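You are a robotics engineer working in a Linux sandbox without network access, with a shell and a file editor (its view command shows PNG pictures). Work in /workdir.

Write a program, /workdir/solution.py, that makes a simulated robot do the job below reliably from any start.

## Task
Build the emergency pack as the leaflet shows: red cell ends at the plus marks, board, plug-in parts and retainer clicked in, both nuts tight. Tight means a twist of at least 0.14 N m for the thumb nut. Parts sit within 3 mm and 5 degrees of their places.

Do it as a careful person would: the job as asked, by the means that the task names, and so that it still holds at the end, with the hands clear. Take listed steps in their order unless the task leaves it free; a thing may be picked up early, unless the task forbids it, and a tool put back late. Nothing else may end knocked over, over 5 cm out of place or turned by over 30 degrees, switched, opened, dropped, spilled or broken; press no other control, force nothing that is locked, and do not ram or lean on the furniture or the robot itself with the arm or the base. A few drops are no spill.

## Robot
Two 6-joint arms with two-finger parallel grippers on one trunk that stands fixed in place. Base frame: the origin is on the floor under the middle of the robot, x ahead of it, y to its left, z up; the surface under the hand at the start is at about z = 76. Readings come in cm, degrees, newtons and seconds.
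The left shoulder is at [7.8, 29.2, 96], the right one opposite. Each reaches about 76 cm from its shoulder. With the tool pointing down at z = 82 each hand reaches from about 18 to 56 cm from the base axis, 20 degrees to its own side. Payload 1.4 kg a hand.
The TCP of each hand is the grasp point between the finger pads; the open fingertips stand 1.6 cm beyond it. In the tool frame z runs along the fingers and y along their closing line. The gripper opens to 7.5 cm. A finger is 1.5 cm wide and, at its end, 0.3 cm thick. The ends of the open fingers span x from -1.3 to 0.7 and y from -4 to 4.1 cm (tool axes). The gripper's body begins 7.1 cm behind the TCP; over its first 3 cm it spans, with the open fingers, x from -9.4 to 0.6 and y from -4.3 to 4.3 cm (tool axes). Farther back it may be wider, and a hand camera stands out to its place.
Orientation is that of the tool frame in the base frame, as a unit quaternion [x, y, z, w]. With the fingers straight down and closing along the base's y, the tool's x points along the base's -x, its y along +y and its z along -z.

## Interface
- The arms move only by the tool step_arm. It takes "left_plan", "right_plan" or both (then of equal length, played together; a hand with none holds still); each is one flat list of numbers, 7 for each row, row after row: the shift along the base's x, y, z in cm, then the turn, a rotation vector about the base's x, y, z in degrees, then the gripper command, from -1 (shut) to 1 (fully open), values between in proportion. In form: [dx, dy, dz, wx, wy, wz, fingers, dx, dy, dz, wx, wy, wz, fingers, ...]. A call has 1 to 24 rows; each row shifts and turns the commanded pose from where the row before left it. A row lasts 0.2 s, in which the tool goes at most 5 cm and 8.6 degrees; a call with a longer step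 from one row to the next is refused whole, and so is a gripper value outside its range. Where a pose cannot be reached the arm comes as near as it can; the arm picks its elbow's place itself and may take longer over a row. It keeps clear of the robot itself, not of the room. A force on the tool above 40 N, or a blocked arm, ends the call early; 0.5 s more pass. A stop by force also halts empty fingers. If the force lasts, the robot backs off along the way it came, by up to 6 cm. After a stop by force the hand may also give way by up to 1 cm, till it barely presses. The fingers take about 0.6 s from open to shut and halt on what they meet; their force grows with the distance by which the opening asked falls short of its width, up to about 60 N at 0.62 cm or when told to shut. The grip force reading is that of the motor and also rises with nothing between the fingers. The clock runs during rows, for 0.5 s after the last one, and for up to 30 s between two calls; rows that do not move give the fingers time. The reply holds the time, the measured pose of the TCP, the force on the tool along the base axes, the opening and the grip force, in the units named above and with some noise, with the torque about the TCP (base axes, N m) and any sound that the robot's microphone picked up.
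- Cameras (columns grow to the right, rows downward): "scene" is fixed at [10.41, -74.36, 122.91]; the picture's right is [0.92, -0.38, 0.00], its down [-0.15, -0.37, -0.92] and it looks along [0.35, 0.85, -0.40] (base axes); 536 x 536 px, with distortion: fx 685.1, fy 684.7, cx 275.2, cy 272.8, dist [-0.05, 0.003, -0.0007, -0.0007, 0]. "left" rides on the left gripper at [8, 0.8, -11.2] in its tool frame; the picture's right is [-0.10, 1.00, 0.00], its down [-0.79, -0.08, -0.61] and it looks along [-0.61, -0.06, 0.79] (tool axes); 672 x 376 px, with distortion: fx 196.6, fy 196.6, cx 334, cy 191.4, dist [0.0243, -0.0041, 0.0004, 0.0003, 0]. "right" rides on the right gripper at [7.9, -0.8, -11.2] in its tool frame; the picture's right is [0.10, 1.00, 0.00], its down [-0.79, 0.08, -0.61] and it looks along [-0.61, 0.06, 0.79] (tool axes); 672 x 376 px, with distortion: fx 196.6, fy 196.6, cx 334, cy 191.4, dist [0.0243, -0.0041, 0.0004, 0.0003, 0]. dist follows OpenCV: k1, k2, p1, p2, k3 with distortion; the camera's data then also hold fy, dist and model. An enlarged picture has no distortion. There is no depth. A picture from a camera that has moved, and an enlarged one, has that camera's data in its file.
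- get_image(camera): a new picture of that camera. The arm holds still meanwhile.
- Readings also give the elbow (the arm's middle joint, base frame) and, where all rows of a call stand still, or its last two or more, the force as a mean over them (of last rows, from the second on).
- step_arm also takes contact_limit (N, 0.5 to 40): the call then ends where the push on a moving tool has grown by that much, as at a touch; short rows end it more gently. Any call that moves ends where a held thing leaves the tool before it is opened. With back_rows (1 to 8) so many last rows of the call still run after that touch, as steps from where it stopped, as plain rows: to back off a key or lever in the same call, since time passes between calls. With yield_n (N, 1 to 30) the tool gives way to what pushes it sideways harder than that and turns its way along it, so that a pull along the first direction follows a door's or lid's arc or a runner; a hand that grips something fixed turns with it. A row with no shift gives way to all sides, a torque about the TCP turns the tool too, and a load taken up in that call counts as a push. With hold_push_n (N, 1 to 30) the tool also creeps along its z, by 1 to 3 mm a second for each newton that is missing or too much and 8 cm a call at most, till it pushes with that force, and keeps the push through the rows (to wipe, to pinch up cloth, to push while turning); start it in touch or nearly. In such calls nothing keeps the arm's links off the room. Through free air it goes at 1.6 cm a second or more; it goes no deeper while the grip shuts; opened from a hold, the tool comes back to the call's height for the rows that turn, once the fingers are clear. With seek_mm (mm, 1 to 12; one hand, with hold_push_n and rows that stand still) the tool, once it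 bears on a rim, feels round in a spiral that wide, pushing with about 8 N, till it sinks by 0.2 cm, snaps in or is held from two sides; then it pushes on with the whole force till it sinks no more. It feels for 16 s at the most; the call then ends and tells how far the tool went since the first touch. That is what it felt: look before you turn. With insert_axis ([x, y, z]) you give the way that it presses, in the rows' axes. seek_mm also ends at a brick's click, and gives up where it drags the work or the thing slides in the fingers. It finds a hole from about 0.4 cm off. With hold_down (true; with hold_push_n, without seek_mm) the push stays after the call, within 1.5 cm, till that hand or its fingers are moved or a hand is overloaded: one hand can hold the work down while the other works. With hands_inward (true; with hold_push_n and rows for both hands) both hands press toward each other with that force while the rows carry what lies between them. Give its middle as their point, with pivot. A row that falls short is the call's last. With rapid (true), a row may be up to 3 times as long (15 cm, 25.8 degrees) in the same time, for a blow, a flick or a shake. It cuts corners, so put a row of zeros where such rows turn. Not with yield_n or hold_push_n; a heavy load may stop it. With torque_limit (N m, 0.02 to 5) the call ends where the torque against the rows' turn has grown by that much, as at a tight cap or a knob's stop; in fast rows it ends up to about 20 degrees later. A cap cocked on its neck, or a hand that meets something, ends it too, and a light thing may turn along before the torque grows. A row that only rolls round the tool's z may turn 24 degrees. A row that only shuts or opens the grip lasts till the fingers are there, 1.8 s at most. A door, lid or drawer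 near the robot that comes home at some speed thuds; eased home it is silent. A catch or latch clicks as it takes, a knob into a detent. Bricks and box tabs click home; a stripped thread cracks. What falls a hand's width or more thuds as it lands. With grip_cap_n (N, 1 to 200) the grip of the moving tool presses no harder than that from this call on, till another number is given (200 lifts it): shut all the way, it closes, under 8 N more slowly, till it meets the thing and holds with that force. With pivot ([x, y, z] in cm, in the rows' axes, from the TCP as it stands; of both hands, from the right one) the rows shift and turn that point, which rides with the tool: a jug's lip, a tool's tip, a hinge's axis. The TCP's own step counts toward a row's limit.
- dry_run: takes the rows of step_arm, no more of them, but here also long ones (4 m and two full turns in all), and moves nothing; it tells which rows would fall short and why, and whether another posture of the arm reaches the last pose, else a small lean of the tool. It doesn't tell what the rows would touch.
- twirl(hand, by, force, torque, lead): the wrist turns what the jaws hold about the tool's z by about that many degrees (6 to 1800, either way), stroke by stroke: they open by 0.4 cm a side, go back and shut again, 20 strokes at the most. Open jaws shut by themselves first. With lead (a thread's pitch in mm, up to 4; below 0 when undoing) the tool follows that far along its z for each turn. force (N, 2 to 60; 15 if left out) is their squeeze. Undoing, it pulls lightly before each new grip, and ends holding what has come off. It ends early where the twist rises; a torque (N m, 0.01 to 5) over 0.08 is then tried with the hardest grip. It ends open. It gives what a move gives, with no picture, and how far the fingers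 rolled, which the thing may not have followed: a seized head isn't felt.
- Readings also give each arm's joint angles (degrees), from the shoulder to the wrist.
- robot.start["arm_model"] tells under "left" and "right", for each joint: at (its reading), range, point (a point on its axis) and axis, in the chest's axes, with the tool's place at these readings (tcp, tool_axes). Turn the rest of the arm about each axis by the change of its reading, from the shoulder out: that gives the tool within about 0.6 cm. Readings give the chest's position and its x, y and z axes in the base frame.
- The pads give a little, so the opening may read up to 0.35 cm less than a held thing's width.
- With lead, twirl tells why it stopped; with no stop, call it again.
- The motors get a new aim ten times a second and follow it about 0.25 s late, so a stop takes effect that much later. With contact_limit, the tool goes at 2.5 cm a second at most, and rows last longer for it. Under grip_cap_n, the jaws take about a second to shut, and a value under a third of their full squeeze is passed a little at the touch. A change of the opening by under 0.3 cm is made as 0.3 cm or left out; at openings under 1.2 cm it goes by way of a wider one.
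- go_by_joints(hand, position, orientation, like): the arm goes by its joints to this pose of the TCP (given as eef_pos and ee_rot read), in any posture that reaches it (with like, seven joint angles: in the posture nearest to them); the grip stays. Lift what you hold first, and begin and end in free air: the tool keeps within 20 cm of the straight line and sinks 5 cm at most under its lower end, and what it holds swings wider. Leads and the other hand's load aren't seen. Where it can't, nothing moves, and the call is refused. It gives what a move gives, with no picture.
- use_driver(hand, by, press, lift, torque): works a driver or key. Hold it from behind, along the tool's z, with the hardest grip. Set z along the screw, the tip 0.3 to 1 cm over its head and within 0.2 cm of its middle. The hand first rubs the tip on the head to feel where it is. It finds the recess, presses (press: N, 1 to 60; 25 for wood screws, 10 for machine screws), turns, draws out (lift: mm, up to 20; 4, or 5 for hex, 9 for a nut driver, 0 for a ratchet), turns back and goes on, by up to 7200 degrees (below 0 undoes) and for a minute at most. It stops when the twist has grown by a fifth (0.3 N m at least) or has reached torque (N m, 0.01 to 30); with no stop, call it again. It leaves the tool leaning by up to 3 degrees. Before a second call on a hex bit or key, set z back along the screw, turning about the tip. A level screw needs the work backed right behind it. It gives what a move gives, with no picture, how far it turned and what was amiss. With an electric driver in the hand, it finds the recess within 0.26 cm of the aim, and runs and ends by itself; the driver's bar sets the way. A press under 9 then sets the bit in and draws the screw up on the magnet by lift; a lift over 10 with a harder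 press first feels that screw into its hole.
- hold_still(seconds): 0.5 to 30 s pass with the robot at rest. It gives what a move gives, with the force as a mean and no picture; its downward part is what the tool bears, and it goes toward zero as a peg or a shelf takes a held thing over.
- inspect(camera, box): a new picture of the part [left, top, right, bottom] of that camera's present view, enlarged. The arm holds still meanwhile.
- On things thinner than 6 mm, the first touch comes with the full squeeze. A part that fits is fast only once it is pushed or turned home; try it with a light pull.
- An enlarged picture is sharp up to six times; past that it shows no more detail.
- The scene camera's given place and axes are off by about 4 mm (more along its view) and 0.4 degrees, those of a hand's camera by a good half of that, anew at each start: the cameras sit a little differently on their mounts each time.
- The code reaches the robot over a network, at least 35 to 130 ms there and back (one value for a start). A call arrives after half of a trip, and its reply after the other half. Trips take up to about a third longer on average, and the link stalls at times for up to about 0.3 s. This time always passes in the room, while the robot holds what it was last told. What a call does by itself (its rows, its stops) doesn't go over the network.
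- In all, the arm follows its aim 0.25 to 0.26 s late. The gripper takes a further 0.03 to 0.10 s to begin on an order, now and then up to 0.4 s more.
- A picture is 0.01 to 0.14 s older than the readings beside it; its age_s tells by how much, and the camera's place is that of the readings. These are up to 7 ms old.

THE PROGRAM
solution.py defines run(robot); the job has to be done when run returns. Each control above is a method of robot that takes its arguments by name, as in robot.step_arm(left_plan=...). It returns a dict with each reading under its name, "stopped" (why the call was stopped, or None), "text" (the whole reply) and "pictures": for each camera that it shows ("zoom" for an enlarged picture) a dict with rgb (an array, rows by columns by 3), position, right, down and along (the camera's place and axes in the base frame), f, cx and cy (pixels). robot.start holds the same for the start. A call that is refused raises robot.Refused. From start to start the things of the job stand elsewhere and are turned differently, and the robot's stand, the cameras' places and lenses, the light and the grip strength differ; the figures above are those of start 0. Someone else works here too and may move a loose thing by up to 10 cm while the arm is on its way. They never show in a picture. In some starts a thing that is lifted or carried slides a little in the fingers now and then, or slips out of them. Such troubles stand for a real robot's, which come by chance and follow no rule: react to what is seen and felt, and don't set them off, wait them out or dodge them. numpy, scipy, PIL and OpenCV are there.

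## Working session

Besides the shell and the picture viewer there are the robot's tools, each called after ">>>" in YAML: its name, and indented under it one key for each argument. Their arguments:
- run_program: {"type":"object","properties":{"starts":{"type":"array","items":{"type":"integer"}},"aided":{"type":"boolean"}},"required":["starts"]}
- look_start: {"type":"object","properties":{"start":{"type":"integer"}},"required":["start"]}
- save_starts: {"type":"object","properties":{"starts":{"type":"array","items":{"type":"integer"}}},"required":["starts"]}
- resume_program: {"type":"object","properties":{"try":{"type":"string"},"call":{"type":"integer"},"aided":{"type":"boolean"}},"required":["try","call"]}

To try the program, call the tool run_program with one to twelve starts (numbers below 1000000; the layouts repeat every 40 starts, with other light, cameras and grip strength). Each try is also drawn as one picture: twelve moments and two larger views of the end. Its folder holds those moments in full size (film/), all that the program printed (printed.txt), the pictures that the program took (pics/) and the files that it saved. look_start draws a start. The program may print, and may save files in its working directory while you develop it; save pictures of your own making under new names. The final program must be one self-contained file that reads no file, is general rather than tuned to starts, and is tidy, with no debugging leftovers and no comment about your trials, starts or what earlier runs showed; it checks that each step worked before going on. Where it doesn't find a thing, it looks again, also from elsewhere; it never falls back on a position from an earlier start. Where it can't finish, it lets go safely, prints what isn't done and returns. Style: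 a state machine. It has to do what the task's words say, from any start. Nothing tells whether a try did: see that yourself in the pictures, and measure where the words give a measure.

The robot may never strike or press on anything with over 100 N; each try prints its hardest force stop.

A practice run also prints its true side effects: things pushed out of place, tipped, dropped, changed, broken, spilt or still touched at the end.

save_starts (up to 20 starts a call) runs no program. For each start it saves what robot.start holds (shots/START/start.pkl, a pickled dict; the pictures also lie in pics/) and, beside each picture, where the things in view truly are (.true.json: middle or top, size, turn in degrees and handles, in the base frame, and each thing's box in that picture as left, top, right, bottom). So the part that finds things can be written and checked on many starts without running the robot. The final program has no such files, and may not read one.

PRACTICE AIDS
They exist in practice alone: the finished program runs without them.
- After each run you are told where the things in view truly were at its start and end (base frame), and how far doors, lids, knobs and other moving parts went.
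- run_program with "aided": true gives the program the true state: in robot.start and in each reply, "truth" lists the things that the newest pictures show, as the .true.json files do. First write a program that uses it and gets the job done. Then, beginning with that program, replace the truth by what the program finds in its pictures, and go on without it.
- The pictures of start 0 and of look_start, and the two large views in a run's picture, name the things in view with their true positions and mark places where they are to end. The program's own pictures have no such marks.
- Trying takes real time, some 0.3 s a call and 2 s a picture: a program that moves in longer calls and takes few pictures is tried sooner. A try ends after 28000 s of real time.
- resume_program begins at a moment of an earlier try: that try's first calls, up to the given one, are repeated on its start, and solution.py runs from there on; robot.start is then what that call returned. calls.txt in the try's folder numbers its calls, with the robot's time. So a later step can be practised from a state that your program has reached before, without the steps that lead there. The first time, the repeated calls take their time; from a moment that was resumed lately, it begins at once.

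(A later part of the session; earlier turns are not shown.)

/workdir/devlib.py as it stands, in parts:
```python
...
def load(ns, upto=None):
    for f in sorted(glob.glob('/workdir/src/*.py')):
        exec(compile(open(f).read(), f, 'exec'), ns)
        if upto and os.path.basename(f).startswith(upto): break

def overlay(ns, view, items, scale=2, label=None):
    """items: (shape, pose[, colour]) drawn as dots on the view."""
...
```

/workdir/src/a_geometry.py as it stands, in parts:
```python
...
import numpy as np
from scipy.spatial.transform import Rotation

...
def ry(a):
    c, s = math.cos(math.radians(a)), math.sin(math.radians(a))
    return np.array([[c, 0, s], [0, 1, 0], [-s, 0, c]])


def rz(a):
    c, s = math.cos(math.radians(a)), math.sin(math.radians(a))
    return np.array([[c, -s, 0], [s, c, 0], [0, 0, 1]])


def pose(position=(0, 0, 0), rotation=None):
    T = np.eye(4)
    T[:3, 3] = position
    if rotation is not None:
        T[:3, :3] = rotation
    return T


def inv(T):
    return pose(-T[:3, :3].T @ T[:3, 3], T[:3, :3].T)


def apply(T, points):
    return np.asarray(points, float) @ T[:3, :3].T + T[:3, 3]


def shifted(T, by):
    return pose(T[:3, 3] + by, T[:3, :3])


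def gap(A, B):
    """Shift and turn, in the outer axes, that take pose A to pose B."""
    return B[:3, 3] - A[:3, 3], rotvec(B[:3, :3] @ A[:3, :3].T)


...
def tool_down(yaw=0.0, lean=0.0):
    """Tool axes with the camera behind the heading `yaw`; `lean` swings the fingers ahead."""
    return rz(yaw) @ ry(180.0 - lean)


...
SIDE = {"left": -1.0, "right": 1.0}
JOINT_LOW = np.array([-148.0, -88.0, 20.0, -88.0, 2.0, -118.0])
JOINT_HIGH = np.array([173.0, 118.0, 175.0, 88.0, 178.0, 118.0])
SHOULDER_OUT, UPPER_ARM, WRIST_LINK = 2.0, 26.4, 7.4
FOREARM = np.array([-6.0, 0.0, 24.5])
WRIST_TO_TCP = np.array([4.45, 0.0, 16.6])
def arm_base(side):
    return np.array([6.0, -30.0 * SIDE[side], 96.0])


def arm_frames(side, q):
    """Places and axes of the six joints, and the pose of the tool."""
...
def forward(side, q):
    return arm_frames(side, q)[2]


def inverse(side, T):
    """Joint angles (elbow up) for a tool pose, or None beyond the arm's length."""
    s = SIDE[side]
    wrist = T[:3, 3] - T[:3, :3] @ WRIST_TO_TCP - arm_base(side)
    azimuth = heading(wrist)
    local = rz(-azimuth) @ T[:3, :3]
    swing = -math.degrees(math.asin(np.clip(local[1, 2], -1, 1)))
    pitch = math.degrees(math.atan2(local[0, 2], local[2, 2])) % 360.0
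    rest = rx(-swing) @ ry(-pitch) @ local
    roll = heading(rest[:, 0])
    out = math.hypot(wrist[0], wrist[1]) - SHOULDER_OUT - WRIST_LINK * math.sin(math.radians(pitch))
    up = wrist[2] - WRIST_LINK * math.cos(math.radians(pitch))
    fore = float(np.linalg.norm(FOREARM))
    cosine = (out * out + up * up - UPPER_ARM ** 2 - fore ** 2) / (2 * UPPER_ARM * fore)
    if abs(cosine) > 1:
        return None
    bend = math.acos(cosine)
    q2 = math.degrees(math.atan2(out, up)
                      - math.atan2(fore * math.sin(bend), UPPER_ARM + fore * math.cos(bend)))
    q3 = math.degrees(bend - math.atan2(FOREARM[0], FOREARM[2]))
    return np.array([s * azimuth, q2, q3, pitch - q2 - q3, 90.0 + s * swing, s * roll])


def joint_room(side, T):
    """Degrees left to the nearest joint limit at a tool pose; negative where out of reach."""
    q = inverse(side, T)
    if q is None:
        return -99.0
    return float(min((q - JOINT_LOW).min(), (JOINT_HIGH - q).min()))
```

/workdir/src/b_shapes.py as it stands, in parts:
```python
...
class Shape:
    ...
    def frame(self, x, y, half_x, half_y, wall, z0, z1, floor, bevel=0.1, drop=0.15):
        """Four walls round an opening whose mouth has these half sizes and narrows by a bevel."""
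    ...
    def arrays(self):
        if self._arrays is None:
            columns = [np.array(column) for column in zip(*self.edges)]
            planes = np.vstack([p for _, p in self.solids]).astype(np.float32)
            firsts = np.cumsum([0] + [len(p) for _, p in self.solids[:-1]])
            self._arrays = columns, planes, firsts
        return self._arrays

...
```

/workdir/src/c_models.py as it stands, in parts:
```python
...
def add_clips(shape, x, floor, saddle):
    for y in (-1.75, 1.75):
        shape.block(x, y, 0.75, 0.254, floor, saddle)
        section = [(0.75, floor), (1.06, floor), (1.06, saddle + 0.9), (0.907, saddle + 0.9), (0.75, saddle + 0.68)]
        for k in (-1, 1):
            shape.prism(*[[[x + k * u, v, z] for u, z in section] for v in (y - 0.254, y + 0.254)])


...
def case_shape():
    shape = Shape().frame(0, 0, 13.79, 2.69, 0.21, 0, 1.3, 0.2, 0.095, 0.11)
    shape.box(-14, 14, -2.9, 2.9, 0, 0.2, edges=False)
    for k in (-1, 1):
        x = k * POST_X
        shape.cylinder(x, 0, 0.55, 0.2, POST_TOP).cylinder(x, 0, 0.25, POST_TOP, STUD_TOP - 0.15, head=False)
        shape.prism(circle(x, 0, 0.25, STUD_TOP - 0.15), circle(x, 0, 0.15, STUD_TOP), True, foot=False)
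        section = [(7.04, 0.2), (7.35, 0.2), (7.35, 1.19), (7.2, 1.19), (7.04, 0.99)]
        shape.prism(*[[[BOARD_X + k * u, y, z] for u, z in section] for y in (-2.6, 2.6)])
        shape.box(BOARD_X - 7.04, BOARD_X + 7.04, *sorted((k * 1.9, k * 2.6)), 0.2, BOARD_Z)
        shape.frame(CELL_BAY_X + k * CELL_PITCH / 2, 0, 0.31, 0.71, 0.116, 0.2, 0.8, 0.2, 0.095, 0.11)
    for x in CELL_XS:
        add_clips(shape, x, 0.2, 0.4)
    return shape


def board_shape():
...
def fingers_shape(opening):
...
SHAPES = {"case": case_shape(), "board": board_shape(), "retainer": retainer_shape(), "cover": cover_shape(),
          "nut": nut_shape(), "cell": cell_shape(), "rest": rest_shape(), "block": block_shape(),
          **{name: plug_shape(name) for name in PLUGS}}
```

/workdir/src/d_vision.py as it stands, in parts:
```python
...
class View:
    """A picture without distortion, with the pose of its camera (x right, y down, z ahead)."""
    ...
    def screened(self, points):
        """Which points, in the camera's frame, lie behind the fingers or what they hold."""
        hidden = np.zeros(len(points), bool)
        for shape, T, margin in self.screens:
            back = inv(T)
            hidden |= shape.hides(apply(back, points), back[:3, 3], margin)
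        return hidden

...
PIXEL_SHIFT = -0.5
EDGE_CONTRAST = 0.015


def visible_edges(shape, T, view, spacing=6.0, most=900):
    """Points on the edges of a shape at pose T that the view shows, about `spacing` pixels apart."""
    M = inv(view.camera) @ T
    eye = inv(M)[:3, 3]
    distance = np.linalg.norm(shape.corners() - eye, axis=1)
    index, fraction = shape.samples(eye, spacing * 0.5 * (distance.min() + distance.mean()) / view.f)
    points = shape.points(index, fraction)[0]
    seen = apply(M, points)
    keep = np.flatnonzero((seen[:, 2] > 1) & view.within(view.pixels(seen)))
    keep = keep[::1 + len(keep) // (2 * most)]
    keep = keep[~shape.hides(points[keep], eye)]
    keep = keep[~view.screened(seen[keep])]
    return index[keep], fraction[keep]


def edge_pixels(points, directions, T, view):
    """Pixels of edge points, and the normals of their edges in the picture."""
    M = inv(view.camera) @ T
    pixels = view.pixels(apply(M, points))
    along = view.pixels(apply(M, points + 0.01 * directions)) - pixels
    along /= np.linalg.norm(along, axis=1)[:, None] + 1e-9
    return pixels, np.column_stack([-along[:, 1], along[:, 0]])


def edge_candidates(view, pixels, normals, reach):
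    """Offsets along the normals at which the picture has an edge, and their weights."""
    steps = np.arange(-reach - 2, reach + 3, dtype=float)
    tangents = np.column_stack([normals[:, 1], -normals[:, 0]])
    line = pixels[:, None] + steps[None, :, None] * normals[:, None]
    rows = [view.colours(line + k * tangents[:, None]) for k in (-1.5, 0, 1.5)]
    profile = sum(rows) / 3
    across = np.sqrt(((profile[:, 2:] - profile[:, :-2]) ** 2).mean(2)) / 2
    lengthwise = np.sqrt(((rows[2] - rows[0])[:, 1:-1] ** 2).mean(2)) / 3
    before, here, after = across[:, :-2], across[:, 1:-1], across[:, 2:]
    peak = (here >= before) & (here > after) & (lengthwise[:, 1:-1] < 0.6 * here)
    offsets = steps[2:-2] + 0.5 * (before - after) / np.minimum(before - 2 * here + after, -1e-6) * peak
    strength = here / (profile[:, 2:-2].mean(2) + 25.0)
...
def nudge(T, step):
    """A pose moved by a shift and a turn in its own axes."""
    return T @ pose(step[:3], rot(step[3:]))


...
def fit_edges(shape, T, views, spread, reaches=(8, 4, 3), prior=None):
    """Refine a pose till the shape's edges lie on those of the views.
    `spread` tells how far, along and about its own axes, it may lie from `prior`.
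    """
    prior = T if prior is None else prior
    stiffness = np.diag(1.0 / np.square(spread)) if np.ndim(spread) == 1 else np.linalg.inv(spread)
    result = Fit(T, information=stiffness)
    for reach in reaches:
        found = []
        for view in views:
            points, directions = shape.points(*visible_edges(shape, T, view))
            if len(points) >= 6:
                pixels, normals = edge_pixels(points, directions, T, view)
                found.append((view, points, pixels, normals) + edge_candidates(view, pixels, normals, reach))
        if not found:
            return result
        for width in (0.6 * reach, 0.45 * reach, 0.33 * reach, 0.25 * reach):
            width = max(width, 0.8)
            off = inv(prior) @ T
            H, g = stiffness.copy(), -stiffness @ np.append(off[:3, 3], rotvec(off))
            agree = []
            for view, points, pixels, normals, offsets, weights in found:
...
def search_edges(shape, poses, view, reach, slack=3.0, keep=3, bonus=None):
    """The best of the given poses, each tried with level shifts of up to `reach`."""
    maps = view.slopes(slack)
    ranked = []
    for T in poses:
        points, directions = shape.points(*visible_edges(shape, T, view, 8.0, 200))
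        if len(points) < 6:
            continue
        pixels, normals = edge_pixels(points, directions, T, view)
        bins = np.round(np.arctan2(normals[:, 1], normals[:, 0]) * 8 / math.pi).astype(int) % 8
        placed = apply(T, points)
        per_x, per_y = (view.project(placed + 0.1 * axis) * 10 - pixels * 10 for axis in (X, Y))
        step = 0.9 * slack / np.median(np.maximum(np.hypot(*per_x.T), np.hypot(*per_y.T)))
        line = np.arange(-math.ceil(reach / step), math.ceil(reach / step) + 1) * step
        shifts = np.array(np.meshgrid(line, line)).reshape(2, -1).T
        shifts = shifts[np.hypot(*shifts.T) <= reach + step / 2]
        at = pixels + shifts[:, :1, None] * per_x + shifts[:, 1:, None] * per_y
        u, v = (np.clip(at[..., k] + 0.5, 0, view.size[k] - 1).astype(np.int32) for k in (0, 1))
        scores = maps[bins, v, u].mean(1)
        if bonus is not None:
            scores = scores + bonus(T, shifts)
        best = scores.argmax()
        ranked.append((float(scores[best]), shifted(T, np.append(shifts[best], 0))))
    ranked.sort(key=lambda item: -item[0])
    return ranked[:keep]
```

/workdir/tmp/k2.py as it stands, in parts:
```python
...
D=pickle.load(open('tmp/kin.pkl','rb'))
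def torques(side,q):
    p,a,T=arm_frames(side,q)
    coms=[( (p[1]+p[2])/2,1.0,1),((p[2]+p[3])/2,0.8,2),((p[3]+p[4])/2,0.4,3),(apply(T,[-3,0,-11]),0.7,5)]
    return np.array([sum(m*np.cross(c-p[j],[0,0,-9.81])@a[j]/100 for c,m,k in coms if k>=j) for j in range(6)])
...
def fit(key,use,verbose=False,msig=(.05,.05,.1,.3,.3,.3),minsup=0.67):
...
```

View /workdir/tmp/a.png

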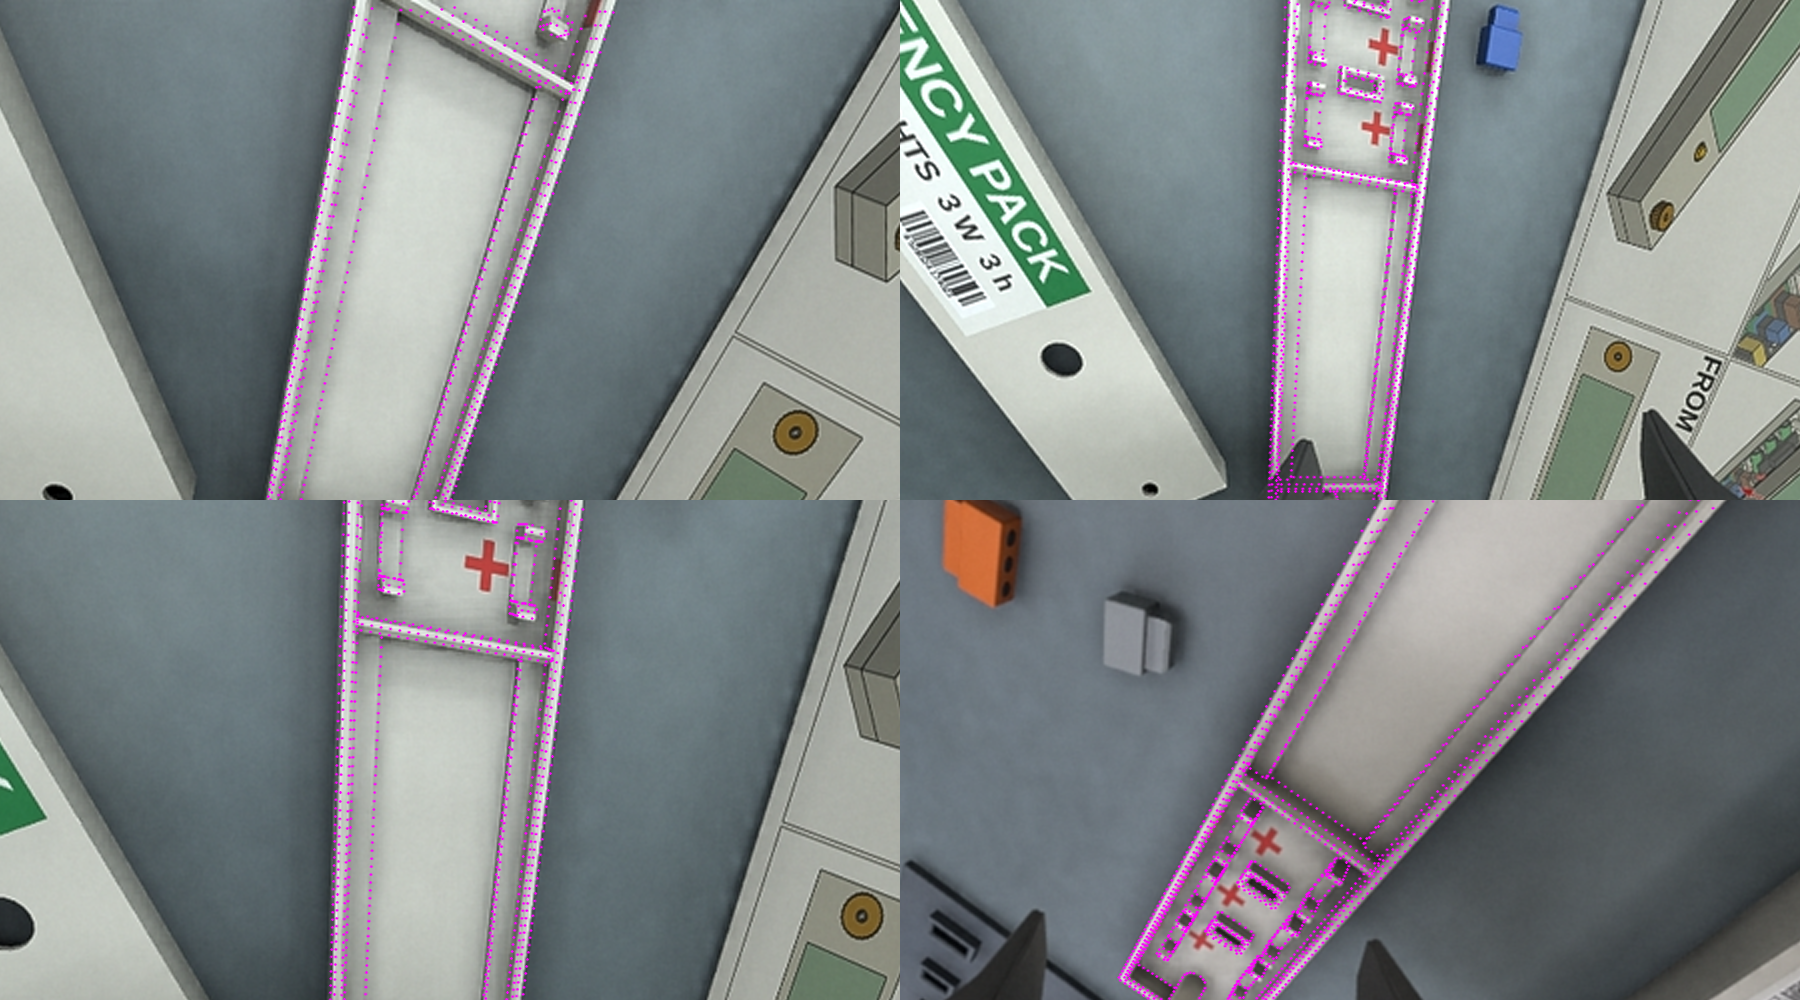

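```bash
cd /workdir && python3 - <<'EOF'
import re
p='src/d_vision.py'; s=open(p).read()
s=s.replace('''    keep = keep[~view.screened(seen[keep])]
    return index[keep], fraction[keep]
''','''    keep = keep[~view.screened(seen[keep])]
    return index[keep], fraction[keep]


def distinct(pixels, normals, ranks, spacing):
    """Which edge points have no stronger edge running so close that the two blur into one."""
    first, second = cKDTree(pixels).query_pairs(0.6 * spacing + EDGE_BLUR, output_type="ndarray").T
    apart = pixels[second] - pixels[first]
    across = np.abs((apart * normals[first]).sum(1))
    merged = (np.abs((normals[first] * normals[second]).sum(1)) > 0.9) & (across < EDGE_BLUR)
    merged &= np.linalg.norm(apart, axis=1) ** 2 - across ** 2 < (0.6 * spacing) ** 2
    keep = np.ones(len(pixels), bool)
    keep[first[merged & (ranks[first] < ranks[second] - 0.1)]] = False
    keep[second[merged & (ranks[second] < ranks[first] - 0.1)]] = False
    return keep


def edge_points(shape, T, view, spacing=6.0, most=900):
    """The distinct edge points of a shape, with their pixels and normals in the view."""
    index, fraction = visible_edges(shape, T, view, spacing, most)
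    points, directions = shape.points(index, fraction)
    pixels, normals = edge_pixels(points, directions, T, view)
    keep = distinct(pixels, normals, shape.ranks(index, apply(inv(T), view.camera[:3, 3])), spacing)
    return points[keep], pixels[keep], normals[keep]
''')
s=s.replace("EDGE_CONTRAST = 0.015\n","EDGE_CONTRAST = 0.015\nEDGE_BLUR = 3.5\n")
s=s.replace('''            points, directions = shape.points(*visible_edges(shape, T, view))
            if len(points) >= 6:
                pixels, normals = edge_pixels(points, directions, T, view)
                found''','''            points, pixels, normals = edge_points(shape, T, view)
            if len(points) >= 6:
                found''')
s=s.replace('''        points, directions = shape.points(*visible_edges(shape, T, view, 8.0, 200))
        if len(points) < 6:
            continue
        pixels, normals = edge_pixels(points, directions, T, view)
''','''        points, pixels, normals = edge_points(shape, T, view, 8.0, 200)
        if len(points) < 6:
            continue
''')
open(p,'w').write(s)
p='src/a_geometry.py'; s=open(p).read()
s=s.replace("from scipy.spatial.transform","from scipy.spatial import cKDTree\nfrom scipy.spatial.transform")
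open(p,'w').write(s)
p='src/b_shapes.py'; s=open(p).read()
s+='''
    def ranks(self, index, eye):
        """How much contrast to expect of these edges: outlines, then painted marks, then creases."""
        a, _, m, n, _ = (column[index] for column in self.arrays()[0])
        outline = ((m * (eye - a)).sum(1) > 0) != ((n * (eye - a)).sum(1) > 0)
        bend = 1 - (m * n).sum(1)
        return np.where(outline, 2.0, np.where(bend < 1e-6, 1.0, bend))
'''
open(p,'w').write(s)
p='src/c_models.py'; s=open(p).read()
s=s.replace('''        add_clips(shape, x, 0.2, 0.4)
''','''        add_clips(shape, x, 0.2, 0.4)
        arm = np.array([[0.14, 0.14, 0], [0.59, 0.14, 0], [0.59, -0.14, 0]])
        shape.outline(np.vstack([arm @ rz(90 * k) for k in range(4)]) + [x, 0.82, 0.2])
''')
open(p,'w').write(s)
EOF
cat > tmp/k4.py <<'EOF'
from k2 import *
import time
out={}
for key in D:
    x,E,R=fit(key,('off','sag','back')); d=D[key]; side=key[1]
    es=[e for e in pickle.load(open(f'runs/007_start{key[0]}/log.pkl','rb')) if e['side']==side][1:]
    tr=pickle.load(open(f'runs/007_start{key[0]}/truth.pkl','rb'))['pack cover'][0]; P={'case':nudge(d['T0'],x[-6:]),'cover':pose([*tr['centre'][:2],76],rz(tr['yaw']))}
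    for r,e in zip(d['rec'],es):
        cam=forward(side,r['q']+r['F']@x[:18])@r['fix']@nudge(d['M'],x[18:24]); v=View(e['pic'],cam); v.screens=[(fingers_shape(e['opening']),inv(d['M']),0.15)]
        f=fit_edges(SHAPES['case'],P['case'],[v],[.3,.3,.3,1.5,1.5,1.5],(4,3,3))
        r.update(C=inv(cam)@f.pose,H=f.information-np.diag(1/np.square([.3,.3,.3,1.5,1.5,1.5]))*0.99,support=f.support)
        r['q']=inverse(side,r['T'])
    print(np.array([r['support'] for r in d['rec']]).mean()); fit(key,('off','sag','back'))
pickle.dump(D,open('tmp/kin.pkl','wb'))
EOF
cp tmp/kin.pkl tmp/kin0.pkl; time ./py tmp/k4.py | awk 'NR%5!=1 && NR%5!=2'
```

```text
0.7472421332807874
(0, 'left') off+sag+back 45 chi 2.5 mad [0.06 0.04 0.03 0.52 0.24 0.14] m [ 0.    0.11 -0.24 -0.06 -0.08 -0.03]
       off [ 1.45 -1.43  0.89 -2.78  1.29 -2.34] sag [ 0.    0.16 -0.01  0.57  2.04  0.05] back [-0.07 -0.05 -0.04 -0.03  0.02 -0.05]
0.7272451075004661
(0, 'right') off+sag+back 44 chi 2.1 mad [0.04 0.05 0.03 0.21 0.15 0.11] m [-0.    0.04 -0.02  0.04 -0.01 -0.02]
       off [ 0.63 -0.35 -0.03 -1.26  0.15 -3.97] sag [ 0.    0.04  0.03  0.5   1.09 -0.6 ] back [-0.11 -0.01 -0.   -0.03 -0.14 -0.02]
0.7779104348682893
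(3, 'left') off+sag+back 46 chi 2.2 mad [0.03 0.04 0.04 0.42 0.18 0.14] m [-0.    0.02  0.05  0.11 -0.03  0.01]
       off [ 0.01  1.35 -1.19  1.51  1.91 -0.46] sag [ 0.   -0.04  0.02  1.23 -0.33 -1.43] back [-0.12 -0.03 -0.01  0.01 -0.08 -0.02]
0.7566031727030728
(3, 'right') off+sag+back 45 chi 3.4 mad [0.06 0.06 0.07 0.58 0.31 0.17] m [ 0.01  0.05  0.04  0.03 -0.03 -0.19]
       off [-0.43  2.14 -1.28  2.39  1.48 -4.59] sag [ 0.   -0.07 -0.08  1.13 -1.43 -1.83] back [-0.09  0.01  0.03  0.   -0.12 -0.02]
0.7872495832049116
(12, 'left') off+sag+back 47 chi 2.4 mad [0.05 0.05 0.02 0.32 0.12 0.12] m [ 0.01  0.04  0.11  0.06 -0.05 -0.17]
       off [ 0.38  0.77 -1.39  0.68  2.46  3.78] sag [ 0.   -0.01  0.21  0.41 -0.22 -0.27] back [-0.09 -0.    0.02  0.01 -0.06 -0.03]
0.7357156826545296
(12, 'right') off+sag+back 43 chi 2.8 mad [0.04 0.06 0.04 0.45 0.2  0.17] m [ 0.02  0.04 -0.01 -0.09 -0.   -0.22]
       off [-1.44  1.37 -1.78  2.08 -1.38  3.26] sag [ 0.   -0.04  0.29  0.27  0.22 -0.59] back [-0.09 -0.03  0.   -0.   -0.06 -0.06]
0.7087054886520233
(16, 'left') off+sag+back 34 chi 2.7 mad [0.04 0.05 0.05 0.57 0.17 0.13] m [-0.01  0.01  0.16  0.06 -0.03  0.06]
       off [-0.6   1.7  -1.48  2.64  1.47 -0.15] sag [ 0.   -0.03  0.05  0.99 -0.18 -0.44] back [-0.09  0.    0.03 -0.01 -0.06  0.  ]
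0.7230044068675158
(16, 'right') off+sag+back 39 chi 2.3 mad [0.06 0.05 0.06 0.33 0.26 0.1 ] m [ 0.01  0.14 -0.06 -0.04 -0.05 -0.18]
       off [ 1.   -1.9   1.34 -2.9   1.26  2.26] sag [0.   0.17 0.09 0.43 1.54 0.25] back [-0.1  -0.03 -0.01 -0.01 -0.05 -0.02]
real	0m20.318s
user	0m34.524s
sys	0m0.870s
```

```bash
cd /workdir && python3 - <<'EOF'
p='src/a_geometry.py'; s=open(p).read()
i=s.index('def inverse(side, T):')
s=s[:i]+'''def inverse(side, T):
    """Joint angles (elbow up) for one tool pose or an array of them; NaN beyond the arm's length."""
    s, R = SIDE[side], T[..., :3, :3]
    wrist = T[..., :3, 3] - R @ WRIST_TO_TCP - arm_base(side)
    radius, azimuth = np.hypot(wrist[..., 0], wrist[..., 1]), np.arctan2(wrist[..., 1], wrist[..., 0])
    c, n = np.cos(azimuth)[..., None], np.sin(azimuth)[..., None]
    ahead, aside = c * R[..., 0, :] + n * R[..., 1, :], c * R[..., 1, :] - n * R[..., 0, :]
    swing = -np.arcsin(np.clip(aside[..., 2], -1, 1))
    pitch = np.arctan2(ahead[..., 2], R[..., 2, 2]) % (2 * math.pi)
    roll = np.arctan2(aside[..., 0], aside[..., 1])
    out = radius - SHOULDER_OUT - WRIST_LINK * np.sin(pitch)
    up = wrist[..., 2] - WRIST_LINK * np.cos(pitch)
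    fore = np.linalg.norm(FOREARM)
    cosine = (out * out + up * up - UPPER_ARM ** 2 - fore ** 2) / (2 * UPPER_ARM * fore)
    bend = np.arccos(np.where(np.abs(cosine) <= 1, cosine, np.nan))
    q2 = np.arctan2(out, up) - np.arctan2(fore * np.sin(bend), UPPER_ARM + fore * np.cos(bend))
    q3 = bend - math.atan2(FOREARM[0], FOREARM[2])
    return np.degrees(np.stack([s * azimuth, q2, q3, pitch - q2 - q3, math.pi / 2 + s * swing, s * roll], -1))


def joint_room(side, T):
    """Degrees left to the nearest joint limit at a tool pose; negative where out of reach."""
    q = inverse(side, T)
    return np.nan_to_num(np.minimum(q - JOINT_LOW, JOINT_HIGH - q).min(-1), nan=-99.0)


def gravity_torques(side, q):
    """Rough torques (N m) that the arm's own weight puts on its joints."""
    p, axes, T = arm_frames(side, q)
    centres = np.array([(p[1] + p[2]) / 2, (p[2] + p[3]) / 2, (p[3] + p[4]) / 2, apply(T, [-3, 0, -11])])
    weights = np.array([9.8, 7.8, 3.9, 6.9]) * (np.array([1, 2, 3, 5]) >= np.arange(6)[:, None])
    lever = (weights[:, :, None] * (centres - p[:, None])).sum(1) / 100
    return lever[:, 0] * axes[:, 1] - lever[:, 1] * axes[:, 0]


def camera_mount(side):
    """The drawn pose of a hand's camera (x right, y down, z ahead) in its tool frame."""
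    return pose([7.95, -0.77 * SIDE[side], -11.22], rz(-5.6 * SIDE[side]) @ ry(-37.7) @ rz(90))
'''
open(p,'w').write(s)
EOF
cat > src/e_arm.py <<'EOF'


# -------------------------------------------------------------------- arms

class Trouble(Exception):
    """A step did not work out."""


PLAY = np.array([0.1, 0.0, 0.0, 0.0, 0.08, 0.0])
FULL_OPENING = 7.5


class Kinematics:
    """What lies between an arm's readings and its true pose: offsets, sag and the camera's seat."""

    USUAL = np.array([0, 0, 0, 0, 0, 0, 0, 0.03, 0.08, 0.7, 0.3, 0, 0, 0, 0, 0, 0, 0], float)
    SPREAD = np.array([1, 1.5, 1.5, 2.5, 2.5, 4, 1e-3, 0.06, 0.12, 0.35, 0.7, 1e-3, 0.02, 0.04, 0.08, 0.2, 0.2, 0.2])

    def __init__(self, side):
        self.side, self.seat, self.errors = side, camera_mount(side), self.USUAL.copy()

    @property
    def mount(self):
        return nudge(self.seat, self.errors[12:])

    def drift(self, q, play):
        return self.errors[:6] + self.errors[6:12] * gravity_torques(self.side, q) - play

    def tool(self, q, play):
        return forward(self.side, q + self.drift(q, play))

    def reading(self, T, play):
        """The joint readings at which the tool truly has pose T."""
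        true = inverse(self.side, T)
        return true - self.drift(true - self.drift(true, play), play)


class Arm:
    """One arm with its hand and camera. Poses given to it and by it are true ones."""

    def __init__(self, robot, side):
        self.robot, self.side = robot, side
        self.kinematics = Kinematics(side)
        self.q, self.play = None, np.zeros(6)
        self.note(robot.start)
        self.grip = self.opening
        self.load = None         # the thing in the hand

    def note(self, reply):
        self.read = pose(reply[self.side + "_eef_pos"], Rotation.from_quat(reply[self.side + "_ee_rot"]).as_matrix())
        q = inverse(self.side, self.read)
        if self.q is not None:
            self.play = np.clip(self.play + q - self.q, -PLAY, PLAY)
        self.q = q
        self.opening = reply[self.side + "_opening"]
        self.force = np.array(reply.get(self.side + "_mean force", reply[self.side + "_force"]))
        return reply

    @property
    def pose(self):
        return self.kinematics.tool(self.q, self.play)

    @property
    def camera(self):
        return self.pose @ self.kinematics.mount

    def reading_for(self, T):
        q = self.kinematics.reading(T, self.play)
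        if np.isnan(q).any():
            raise Trouble("a pose lies out of reach")
        change = q - self.q
        return q + np.where(np.abs(change) > 0.3 * PLAY, np.sign(change) * PLAY - self.play, 0)

    def rows(self, rows, **options):
        """Play rows of shift and turn with the present grip, till they end or are stopped."""
        fingers = float(np.clip(2 * self.grip / FULL_OPENING - 1, -1, 1))
        for first in range(0, len(rows), 24):
            plan = [float(v) for row in rows[first:first + 24] for v in (*row, fingers)]
            reply = self.note(self.robot.step_arm(**{self.side + "_plan": plan}, **options))
            if reply["stopped"]:
                break
        return reply

    def through(self, angles, step=3.5, turn=7.5, **options):
        """Go through these joint readings, in rows of at most `step` and `turn`."""
        rows, q, here = [], self.q, self.read
        for goal in angles:
            way = [forward(self.side, q + (goal - q) * f) for f in np.linspace(0, 1, 9)]
            lengths = np.linalg.norm([gap(a, b) for a, b in zip(way, way[1:])], axis=2)
            count = max(1, math.ceil(8 * (lengths / [step, turn]).max()))
            for f in np.arange(1, count + 1) / count:
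                there = forward(self.side, q + (goal - q) * f)
                rows.append(np.concatenate(gap(here, there)))
                here = there
            q = goal
        return self.rows(rows, **options)

    def line(self, T, step=1.5, turn=6.0, **options):
        """Go straight to a pose."""
        shift, twist = gap(self.read, forward(self.side, self.reading_for(T)))
        count = max(1, math.ceil(np.linalg.norm(shift) / step), math.ceil(np.linalg.norm(twist) / turn))
        return self.rows([np.append(shift, twist) / count] * count, **options)

    def settle(self, T, within=0.05, tries=4):
        """Go straight to a pose and take up what the soft joints leave over."""
        for _ in range(tries):
            shift, twist = gap(self.pose, T)
            if np.linalg.norm(shift) < within and np.linalg.norm(twist) < 10 * within:
                break
            self.line(T)

    def fingers(self, opening, **options):
        self.grip = opening
        return self.rows([np.zeros(6)], **options)

    def rest(self, seconds=0.5):
        return self.note(self.robot.hold_still(seconds=seconds))
EOF
cat > tmp/k5.py <<'EOF'
from k2 import *
from exlib import mount
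print(camera_mount('left')-mount('left'))
q=np.array([30,30,80,50,100,40.]); print(gravity_torques('left',q),torques('left',q),inverse('left',forward('left',q)),inverse('right',np.array([forward('right',q)]*2)))
out={}
for key in D:
    x,E,R=fit(key,('off','sag','back')); out[key]=(D[key]['M'],np.concatenate([x[:12],x[18:24]]))
pickle.dump(out,open('tmp/cal.pkl','wb'))
EOF
./py tmp/k5.py | head -8
cat > ex2.py <<'EOF'
"""Experiment helpers on top of the real Arm class."""
import sys, pickle, os, time
sys.path.insert(0,'/workdir')
import devlib; devlib.load(globals())
np.set_printoptions(precision=2,suppress=True,linewidth=200)
START=int(os.getcwd().split('start')[-1].split('_')[0]) if 'start' in os.getcwd() else 0
def arms(robot):
    cal=pickle.load(open('/workdir/tmp/cal.pkl','rb')); A={}
    for s in SIDE:
        A[s]=Arm(robot,s); A[s].kinematics.seat,A[s].kinematics.errors=cal[START,s]
    return A
def extra(r): return [l for l in r['text'].split('\n') if l and not l.startswith(('t:','left_','right_','chest','left joints','right joints'))]
def say(tag,a,r=None,T=None):
    print(f'{tag}: p',a.pose[:3,3],*(['err',*gap(T,a.pose)] if T is not None else []),'F',a.force,'o',a.opening,*([r['stopped'] or '',*extra(r)] if r else []))
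N=[0]
def snap(a,point,width,tag=None):
    c=apply(inv(a.camera),point); u,v=334+196.6*c[0]/c[2],191.4+196.6*c[1]/c[2]; zoom=np.clip(672/(196.6*width/c[2]),1,6)
    w,h=672/zoom,376/zoom; l=float(np.clip(u-w/2,0,672-w)); t=float(np.clip(v-h/2,0,376-h))
    r=a.note(a.robot.inspect(camera=a.side,box=[int(l),int(t),int(l+w),int(t+h)])); v=View(r['pictures']['zoom'],a.camera); v.reply=r
    v.screens=[(fingers_shape(a.opening),inv(a.kinematics.mount),0.06)]
    if tag: cv2.imwrite(f'{N[0]:02d}_{tag}.png',v.rgb[:,:,::-1]); N[0]+=1
    return v
def draw(v,items,tag): cv2.imwrite(f'{N[0]:02d}_{tag}.png',devlib.overlay(globals(),v,items,1)); N[0]+=1
def go(a,T): return a.through([a.reading_for(T)])
def truth(name): return pickle.load(open(f'/workdir/runs/007_start{START}/truth.pkl','rb'))[name]
def up(T,h): return shifted(T,[0,0,h])
EOF
cat > solution.py <<'EOF'
import sys; sys.path.insert(0,'/workdir')
from ex2 import *
def run(robot):
    A=arms(robot); a=A['right']; rng=np.random.default_rng(0)
    go(A['left'],pose([24,42,98],tool_down()))
    for p,yaw in (([30,-50,82],0),([42,-45,82],70)):
        T=pose(p,tool_down(yaw)); go(a,up(T,6)); say('go',a,None,up(T,6)); a.line(T); say('line',a,None,T)
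        for k in range(4): a.line(T); say(' again',a,None,T)
        for k in range(4):
            T=shifted(T,rng.normal(size=3)*0.1)
            for j in range(3): a.line(T); say(f' small{k}',a,None,T)
        a.fingers(0); T=pose([*p[:2],78.0],tool_down(yaw)); a.settle(T); a.rest(); say('hover',a,None,T)
        for k in range(12): r=a.rows([[0,0,-.15,0,0,0],[0]*6,[0]*6]); say(' down',a,r,T)
        r=a.rows([[0,0,.6,0,0,0]]*3); say('up',a,r,T)
        for lim in (2,5,12):
            a.settle(up(T,1)); r=a.line(up(T,-2),step=0.2,contact_limit=lim); say(f'contact{lim}',a,r,T); r=a.rows([[0]*6]*3); say(' zero',a,r,T); r=a.rows([[0,0,.5,0,0,0]]); say(' +0.5',a,r,T)
        a.settle(up(T,-0.2)); r=a.rows([[0]*6]*12,hold_push_n=20); say('push20',a,r,T);  r=a.rows([[0]*6]*3); say(' zero',a,r,T); r=a.rows([[0,0,.5,0,0,0]]); say(' +0.5',a,r,T)
        a.line(up(T,8))
EOF
```

```text
[[ 0.   -0.   -0.    0.02]
 [ 0.    0.    0.   -0.01]
 [ 0.    0.    0.   -0.02]
 [ 0.    0.    0.    0.  ]]
[-0.    7.07  3.97  0.29 -0.   -0.01] [ 0.    7.08  3.97  0.29 -0.   -0.01] [ 30.  30.  80.  50. 100.  40.] [[ 30.  30.  80.  50. 100.  40.]
 [ 30.  30.  80.  50. 100.  40.]]
(0, 'left') off+sag+back 45 chi 2.5 mad [0.06 0.04 0.03 0.52 0.24 0.14] m [ 0.    0.11 -0.24 -0.06 -0.08 -0.03]
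       off [ 1.45 -1.43  0.89 -2.78  1.29 -2.34] sag [ 0.    0.16 -0.01  0.57  2.04  0.05] back [-0.07 -0.05 -0.04 -0.03  0.02 -0.05]
```

>>> run_program:
  starts: [0]

```text
start 0: the program ran to its end; ended at 144 s after 126 calls; force stops 0; side effects: none; picture: runs/008_start0/film.png
truly, at the start (base frame, cm): pack case middle [39.2, 5.8, 78.5], turned -90.0 degrees; battery cell middle [28.8, -13.8, 77.0], turned -136.0 degrees; battery cell middle [32.8, -20.2, 77.3], turned 76.0 degrees; battery cell middle [47.4, -28.1, 76.7], turned -54.0 degrees; pack cover middle [23.3, 9.3, 77.3], turned 94.0 degrees; control board middle [51.4, -9.4, 77.0], turned 81.0 degrees; fuse carrier middle [46.2, 42.2, 77.1], turned -42.0 degrees; current selector middle [24.9, 32.3, 76.6], turned 60.0 degrees; test button middle [51.8, 4.7, 76.5], turned -12.0 degrees; lamp terminal middle [30.6, 19.8, 76.5], turned -35.0 degrees; mains terminal middle [29.5, 31.7, 76.5], turned -156.0 degrees; cell retainer middle [38.3, 32.8, 77.5], turned 163.0 degrees; thumb nut middle [31.4, -0.1, 76.6], turned -91.0 degrees; thumb nut middle [22.3, -11.1, 76.6], turned -122.0 degrees; cell rest middle [29.9, -22.1, 76.8], turned -81.0 degrees; kitting block middle [43.8, 35.4, 76.6], turned -117.0 degrees
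truly, at the end (base frame, cm): pack case middle [39.2, 5.8, 78.5], turned -90.0 degrees; battery cell middle [28.8, -13.8, 77.0], turned -136.0 degrees; battery cell middle [32.8, -20.2, 77.3], turned 76.0 degrees; battery cell middle [47.4, -28.1, 76.7], turned -54.0 degrees; pack cover middle [23.3, 9.3, 77.3], turned 94.0 degrees; control board middle [51.4, -9.4, 77.0], turned 81.0 degrees; fuse carrier middle [46.2, 42.2, 77.1], turned -42.0 degrees; current selector middle [24.9, 32.3, 76.6], turned 60.0 degrees; test button middle [51.8, 4.7, 76.5], turned -12.0 degrees; lamp terminal middle [30.6, 19.8, 76.5], turned -35.0 degrees; mains terminal middle [29.5, 31.7, 76.5], turned -156.0 degrees; cell retainer middle [38.3, 32.8, 77.5], turned 163.0 degrees; thumb nut middle [31.4, -0.1, 76.6], turned -91.0 degrees; thumb nut middle [22.3, -11.1, 76.6], turned -122.0 degrees; cell rest middle [29.9, -22.1, 76.8], turned -81.0 degrees; kitting block middle [43.8, 35.4, 76.6], turned -117.0 degrees
77.24] err [ 0.06 -0.18 -0.76] [-0.11  0.14 -0.5 ] F [-1.43  3.42 21.65] o 0.0 
 down: p [ 42.04 -45.18  77.22] err [ 0.04 -0.18 -0.78] [-0.27  0.17 -0.51] F [-1.49  3.63 23.52] o 0.0 
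up: p [ 42.06 -45.16  77.76] err [ 0.06 -0.16 -0.24] [-0.2   0.09 -0.45] F [ 1.   0.5 -0.6] o 0.0 
contact2: p [ 42.07 -44.96  77.5 ] err [ 0.07  0.04 -0.5 ] [ 0.33 -0.1   0.25] F [0.  0.5 0.2] o 0.0 stopped in row 12 (right hand): the force on the tool changed by as much as was asked; the commanded pose now lies on the row's line, as far along as the tool got stopped in row 12 (right hand): the force on the tool changed by as much as was asked; the commanded pose now lies on the row's line, as far along as the tool got
 zero: p [ 42.07 -44.96  77.49] err [ 0.07  0.04 -0.51] [ 0.33 -0.1   0.25] F [-0.56  0.17  0.  ] o 0.0 
 +0.5: p [ 42.01 -44.94  77.86] err [ 0.01  0.06 -0.14] [ 0.33 -0.1   0.2 ] F [ 1.  -0.6 -1.5] o 0.0 
contact5: p [ 42.02 -45.11  77.5 ] err [ 0.02 -0.11 -0.5 ] [-0.09 -0.35 -0.21] F [-0.1  0.6  2.2] o 0.0 stopped in row 11 (right hand): the force on the tool changed by as much as was asked; the commanded pose now lies on the row's line, as far along as the tool got stopped in row 11 (right hand): the force on the tool changed by as much as was asked; the commanded pose now lies on the row's line, as far along as the tool got
 zero: p [ 42.02 -45.11  77.5 ] err [ 0.02 -0.11 -0.5 ] [-0.09 -0.35 -0.21] F [0.17 0.17 1.48] o 0.0 
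 +0.5: p [ 41.99 -45.11  77.83] err [-0.01 -0.11 -0.17] [-0.06 -0.27 -0.05] F [ 0.  -0.3 -1.8] o 0.0 
contact12: p [ 42.   -45.01  77.46] err [ 0.   -0.01 -0.54] [-0.21  0.08  0.01] F [ 0.3 -0.2  2.6] o 0.0 stopped in row 13 (right hand): the force on the tool changed by as much as was asked; the commanded pose now lies on the row's line, as far along as the tool got stopped in row 13 (right hand): the force on the tool changed by as much as was asked; the commanded pose now lies on the row's line, as far along as the tool got
 zero: p [ 42.   -45.01  77.45] err [ 0.   -0.01 -0.55] [-0.21  0.08  0.01] F [0.21 0.37 2.07] o 0.0 
 +0.5: p [ 41.95 -45.04  77.76] err [-0.05 -0.04 -0.24] [-0.36  0.11 -0.06] F [ 2.2 -0.3 -2.5] o 0.0 
push20: p [ 41.84 -45.09  77.28] err [-0.16 -0.09 -0.72] [-0.77  0.52 -0.01] F [-1.77  3.   18.35] o 0.0 
 zero: p [ 41.85 -45.09  77.28] err [-0.15 -0.09 -0.72] [-0.77  0.52 -0.01] F [-1.52  3.23 19.57] o 0.0 
 +0.5: p [ 41.91 -45.1   77.38] err [-0.09 -0.1  -0.62] [-0.81  0.37 -0.01] F [-0.9  3.6 11.9] o 0.0
```

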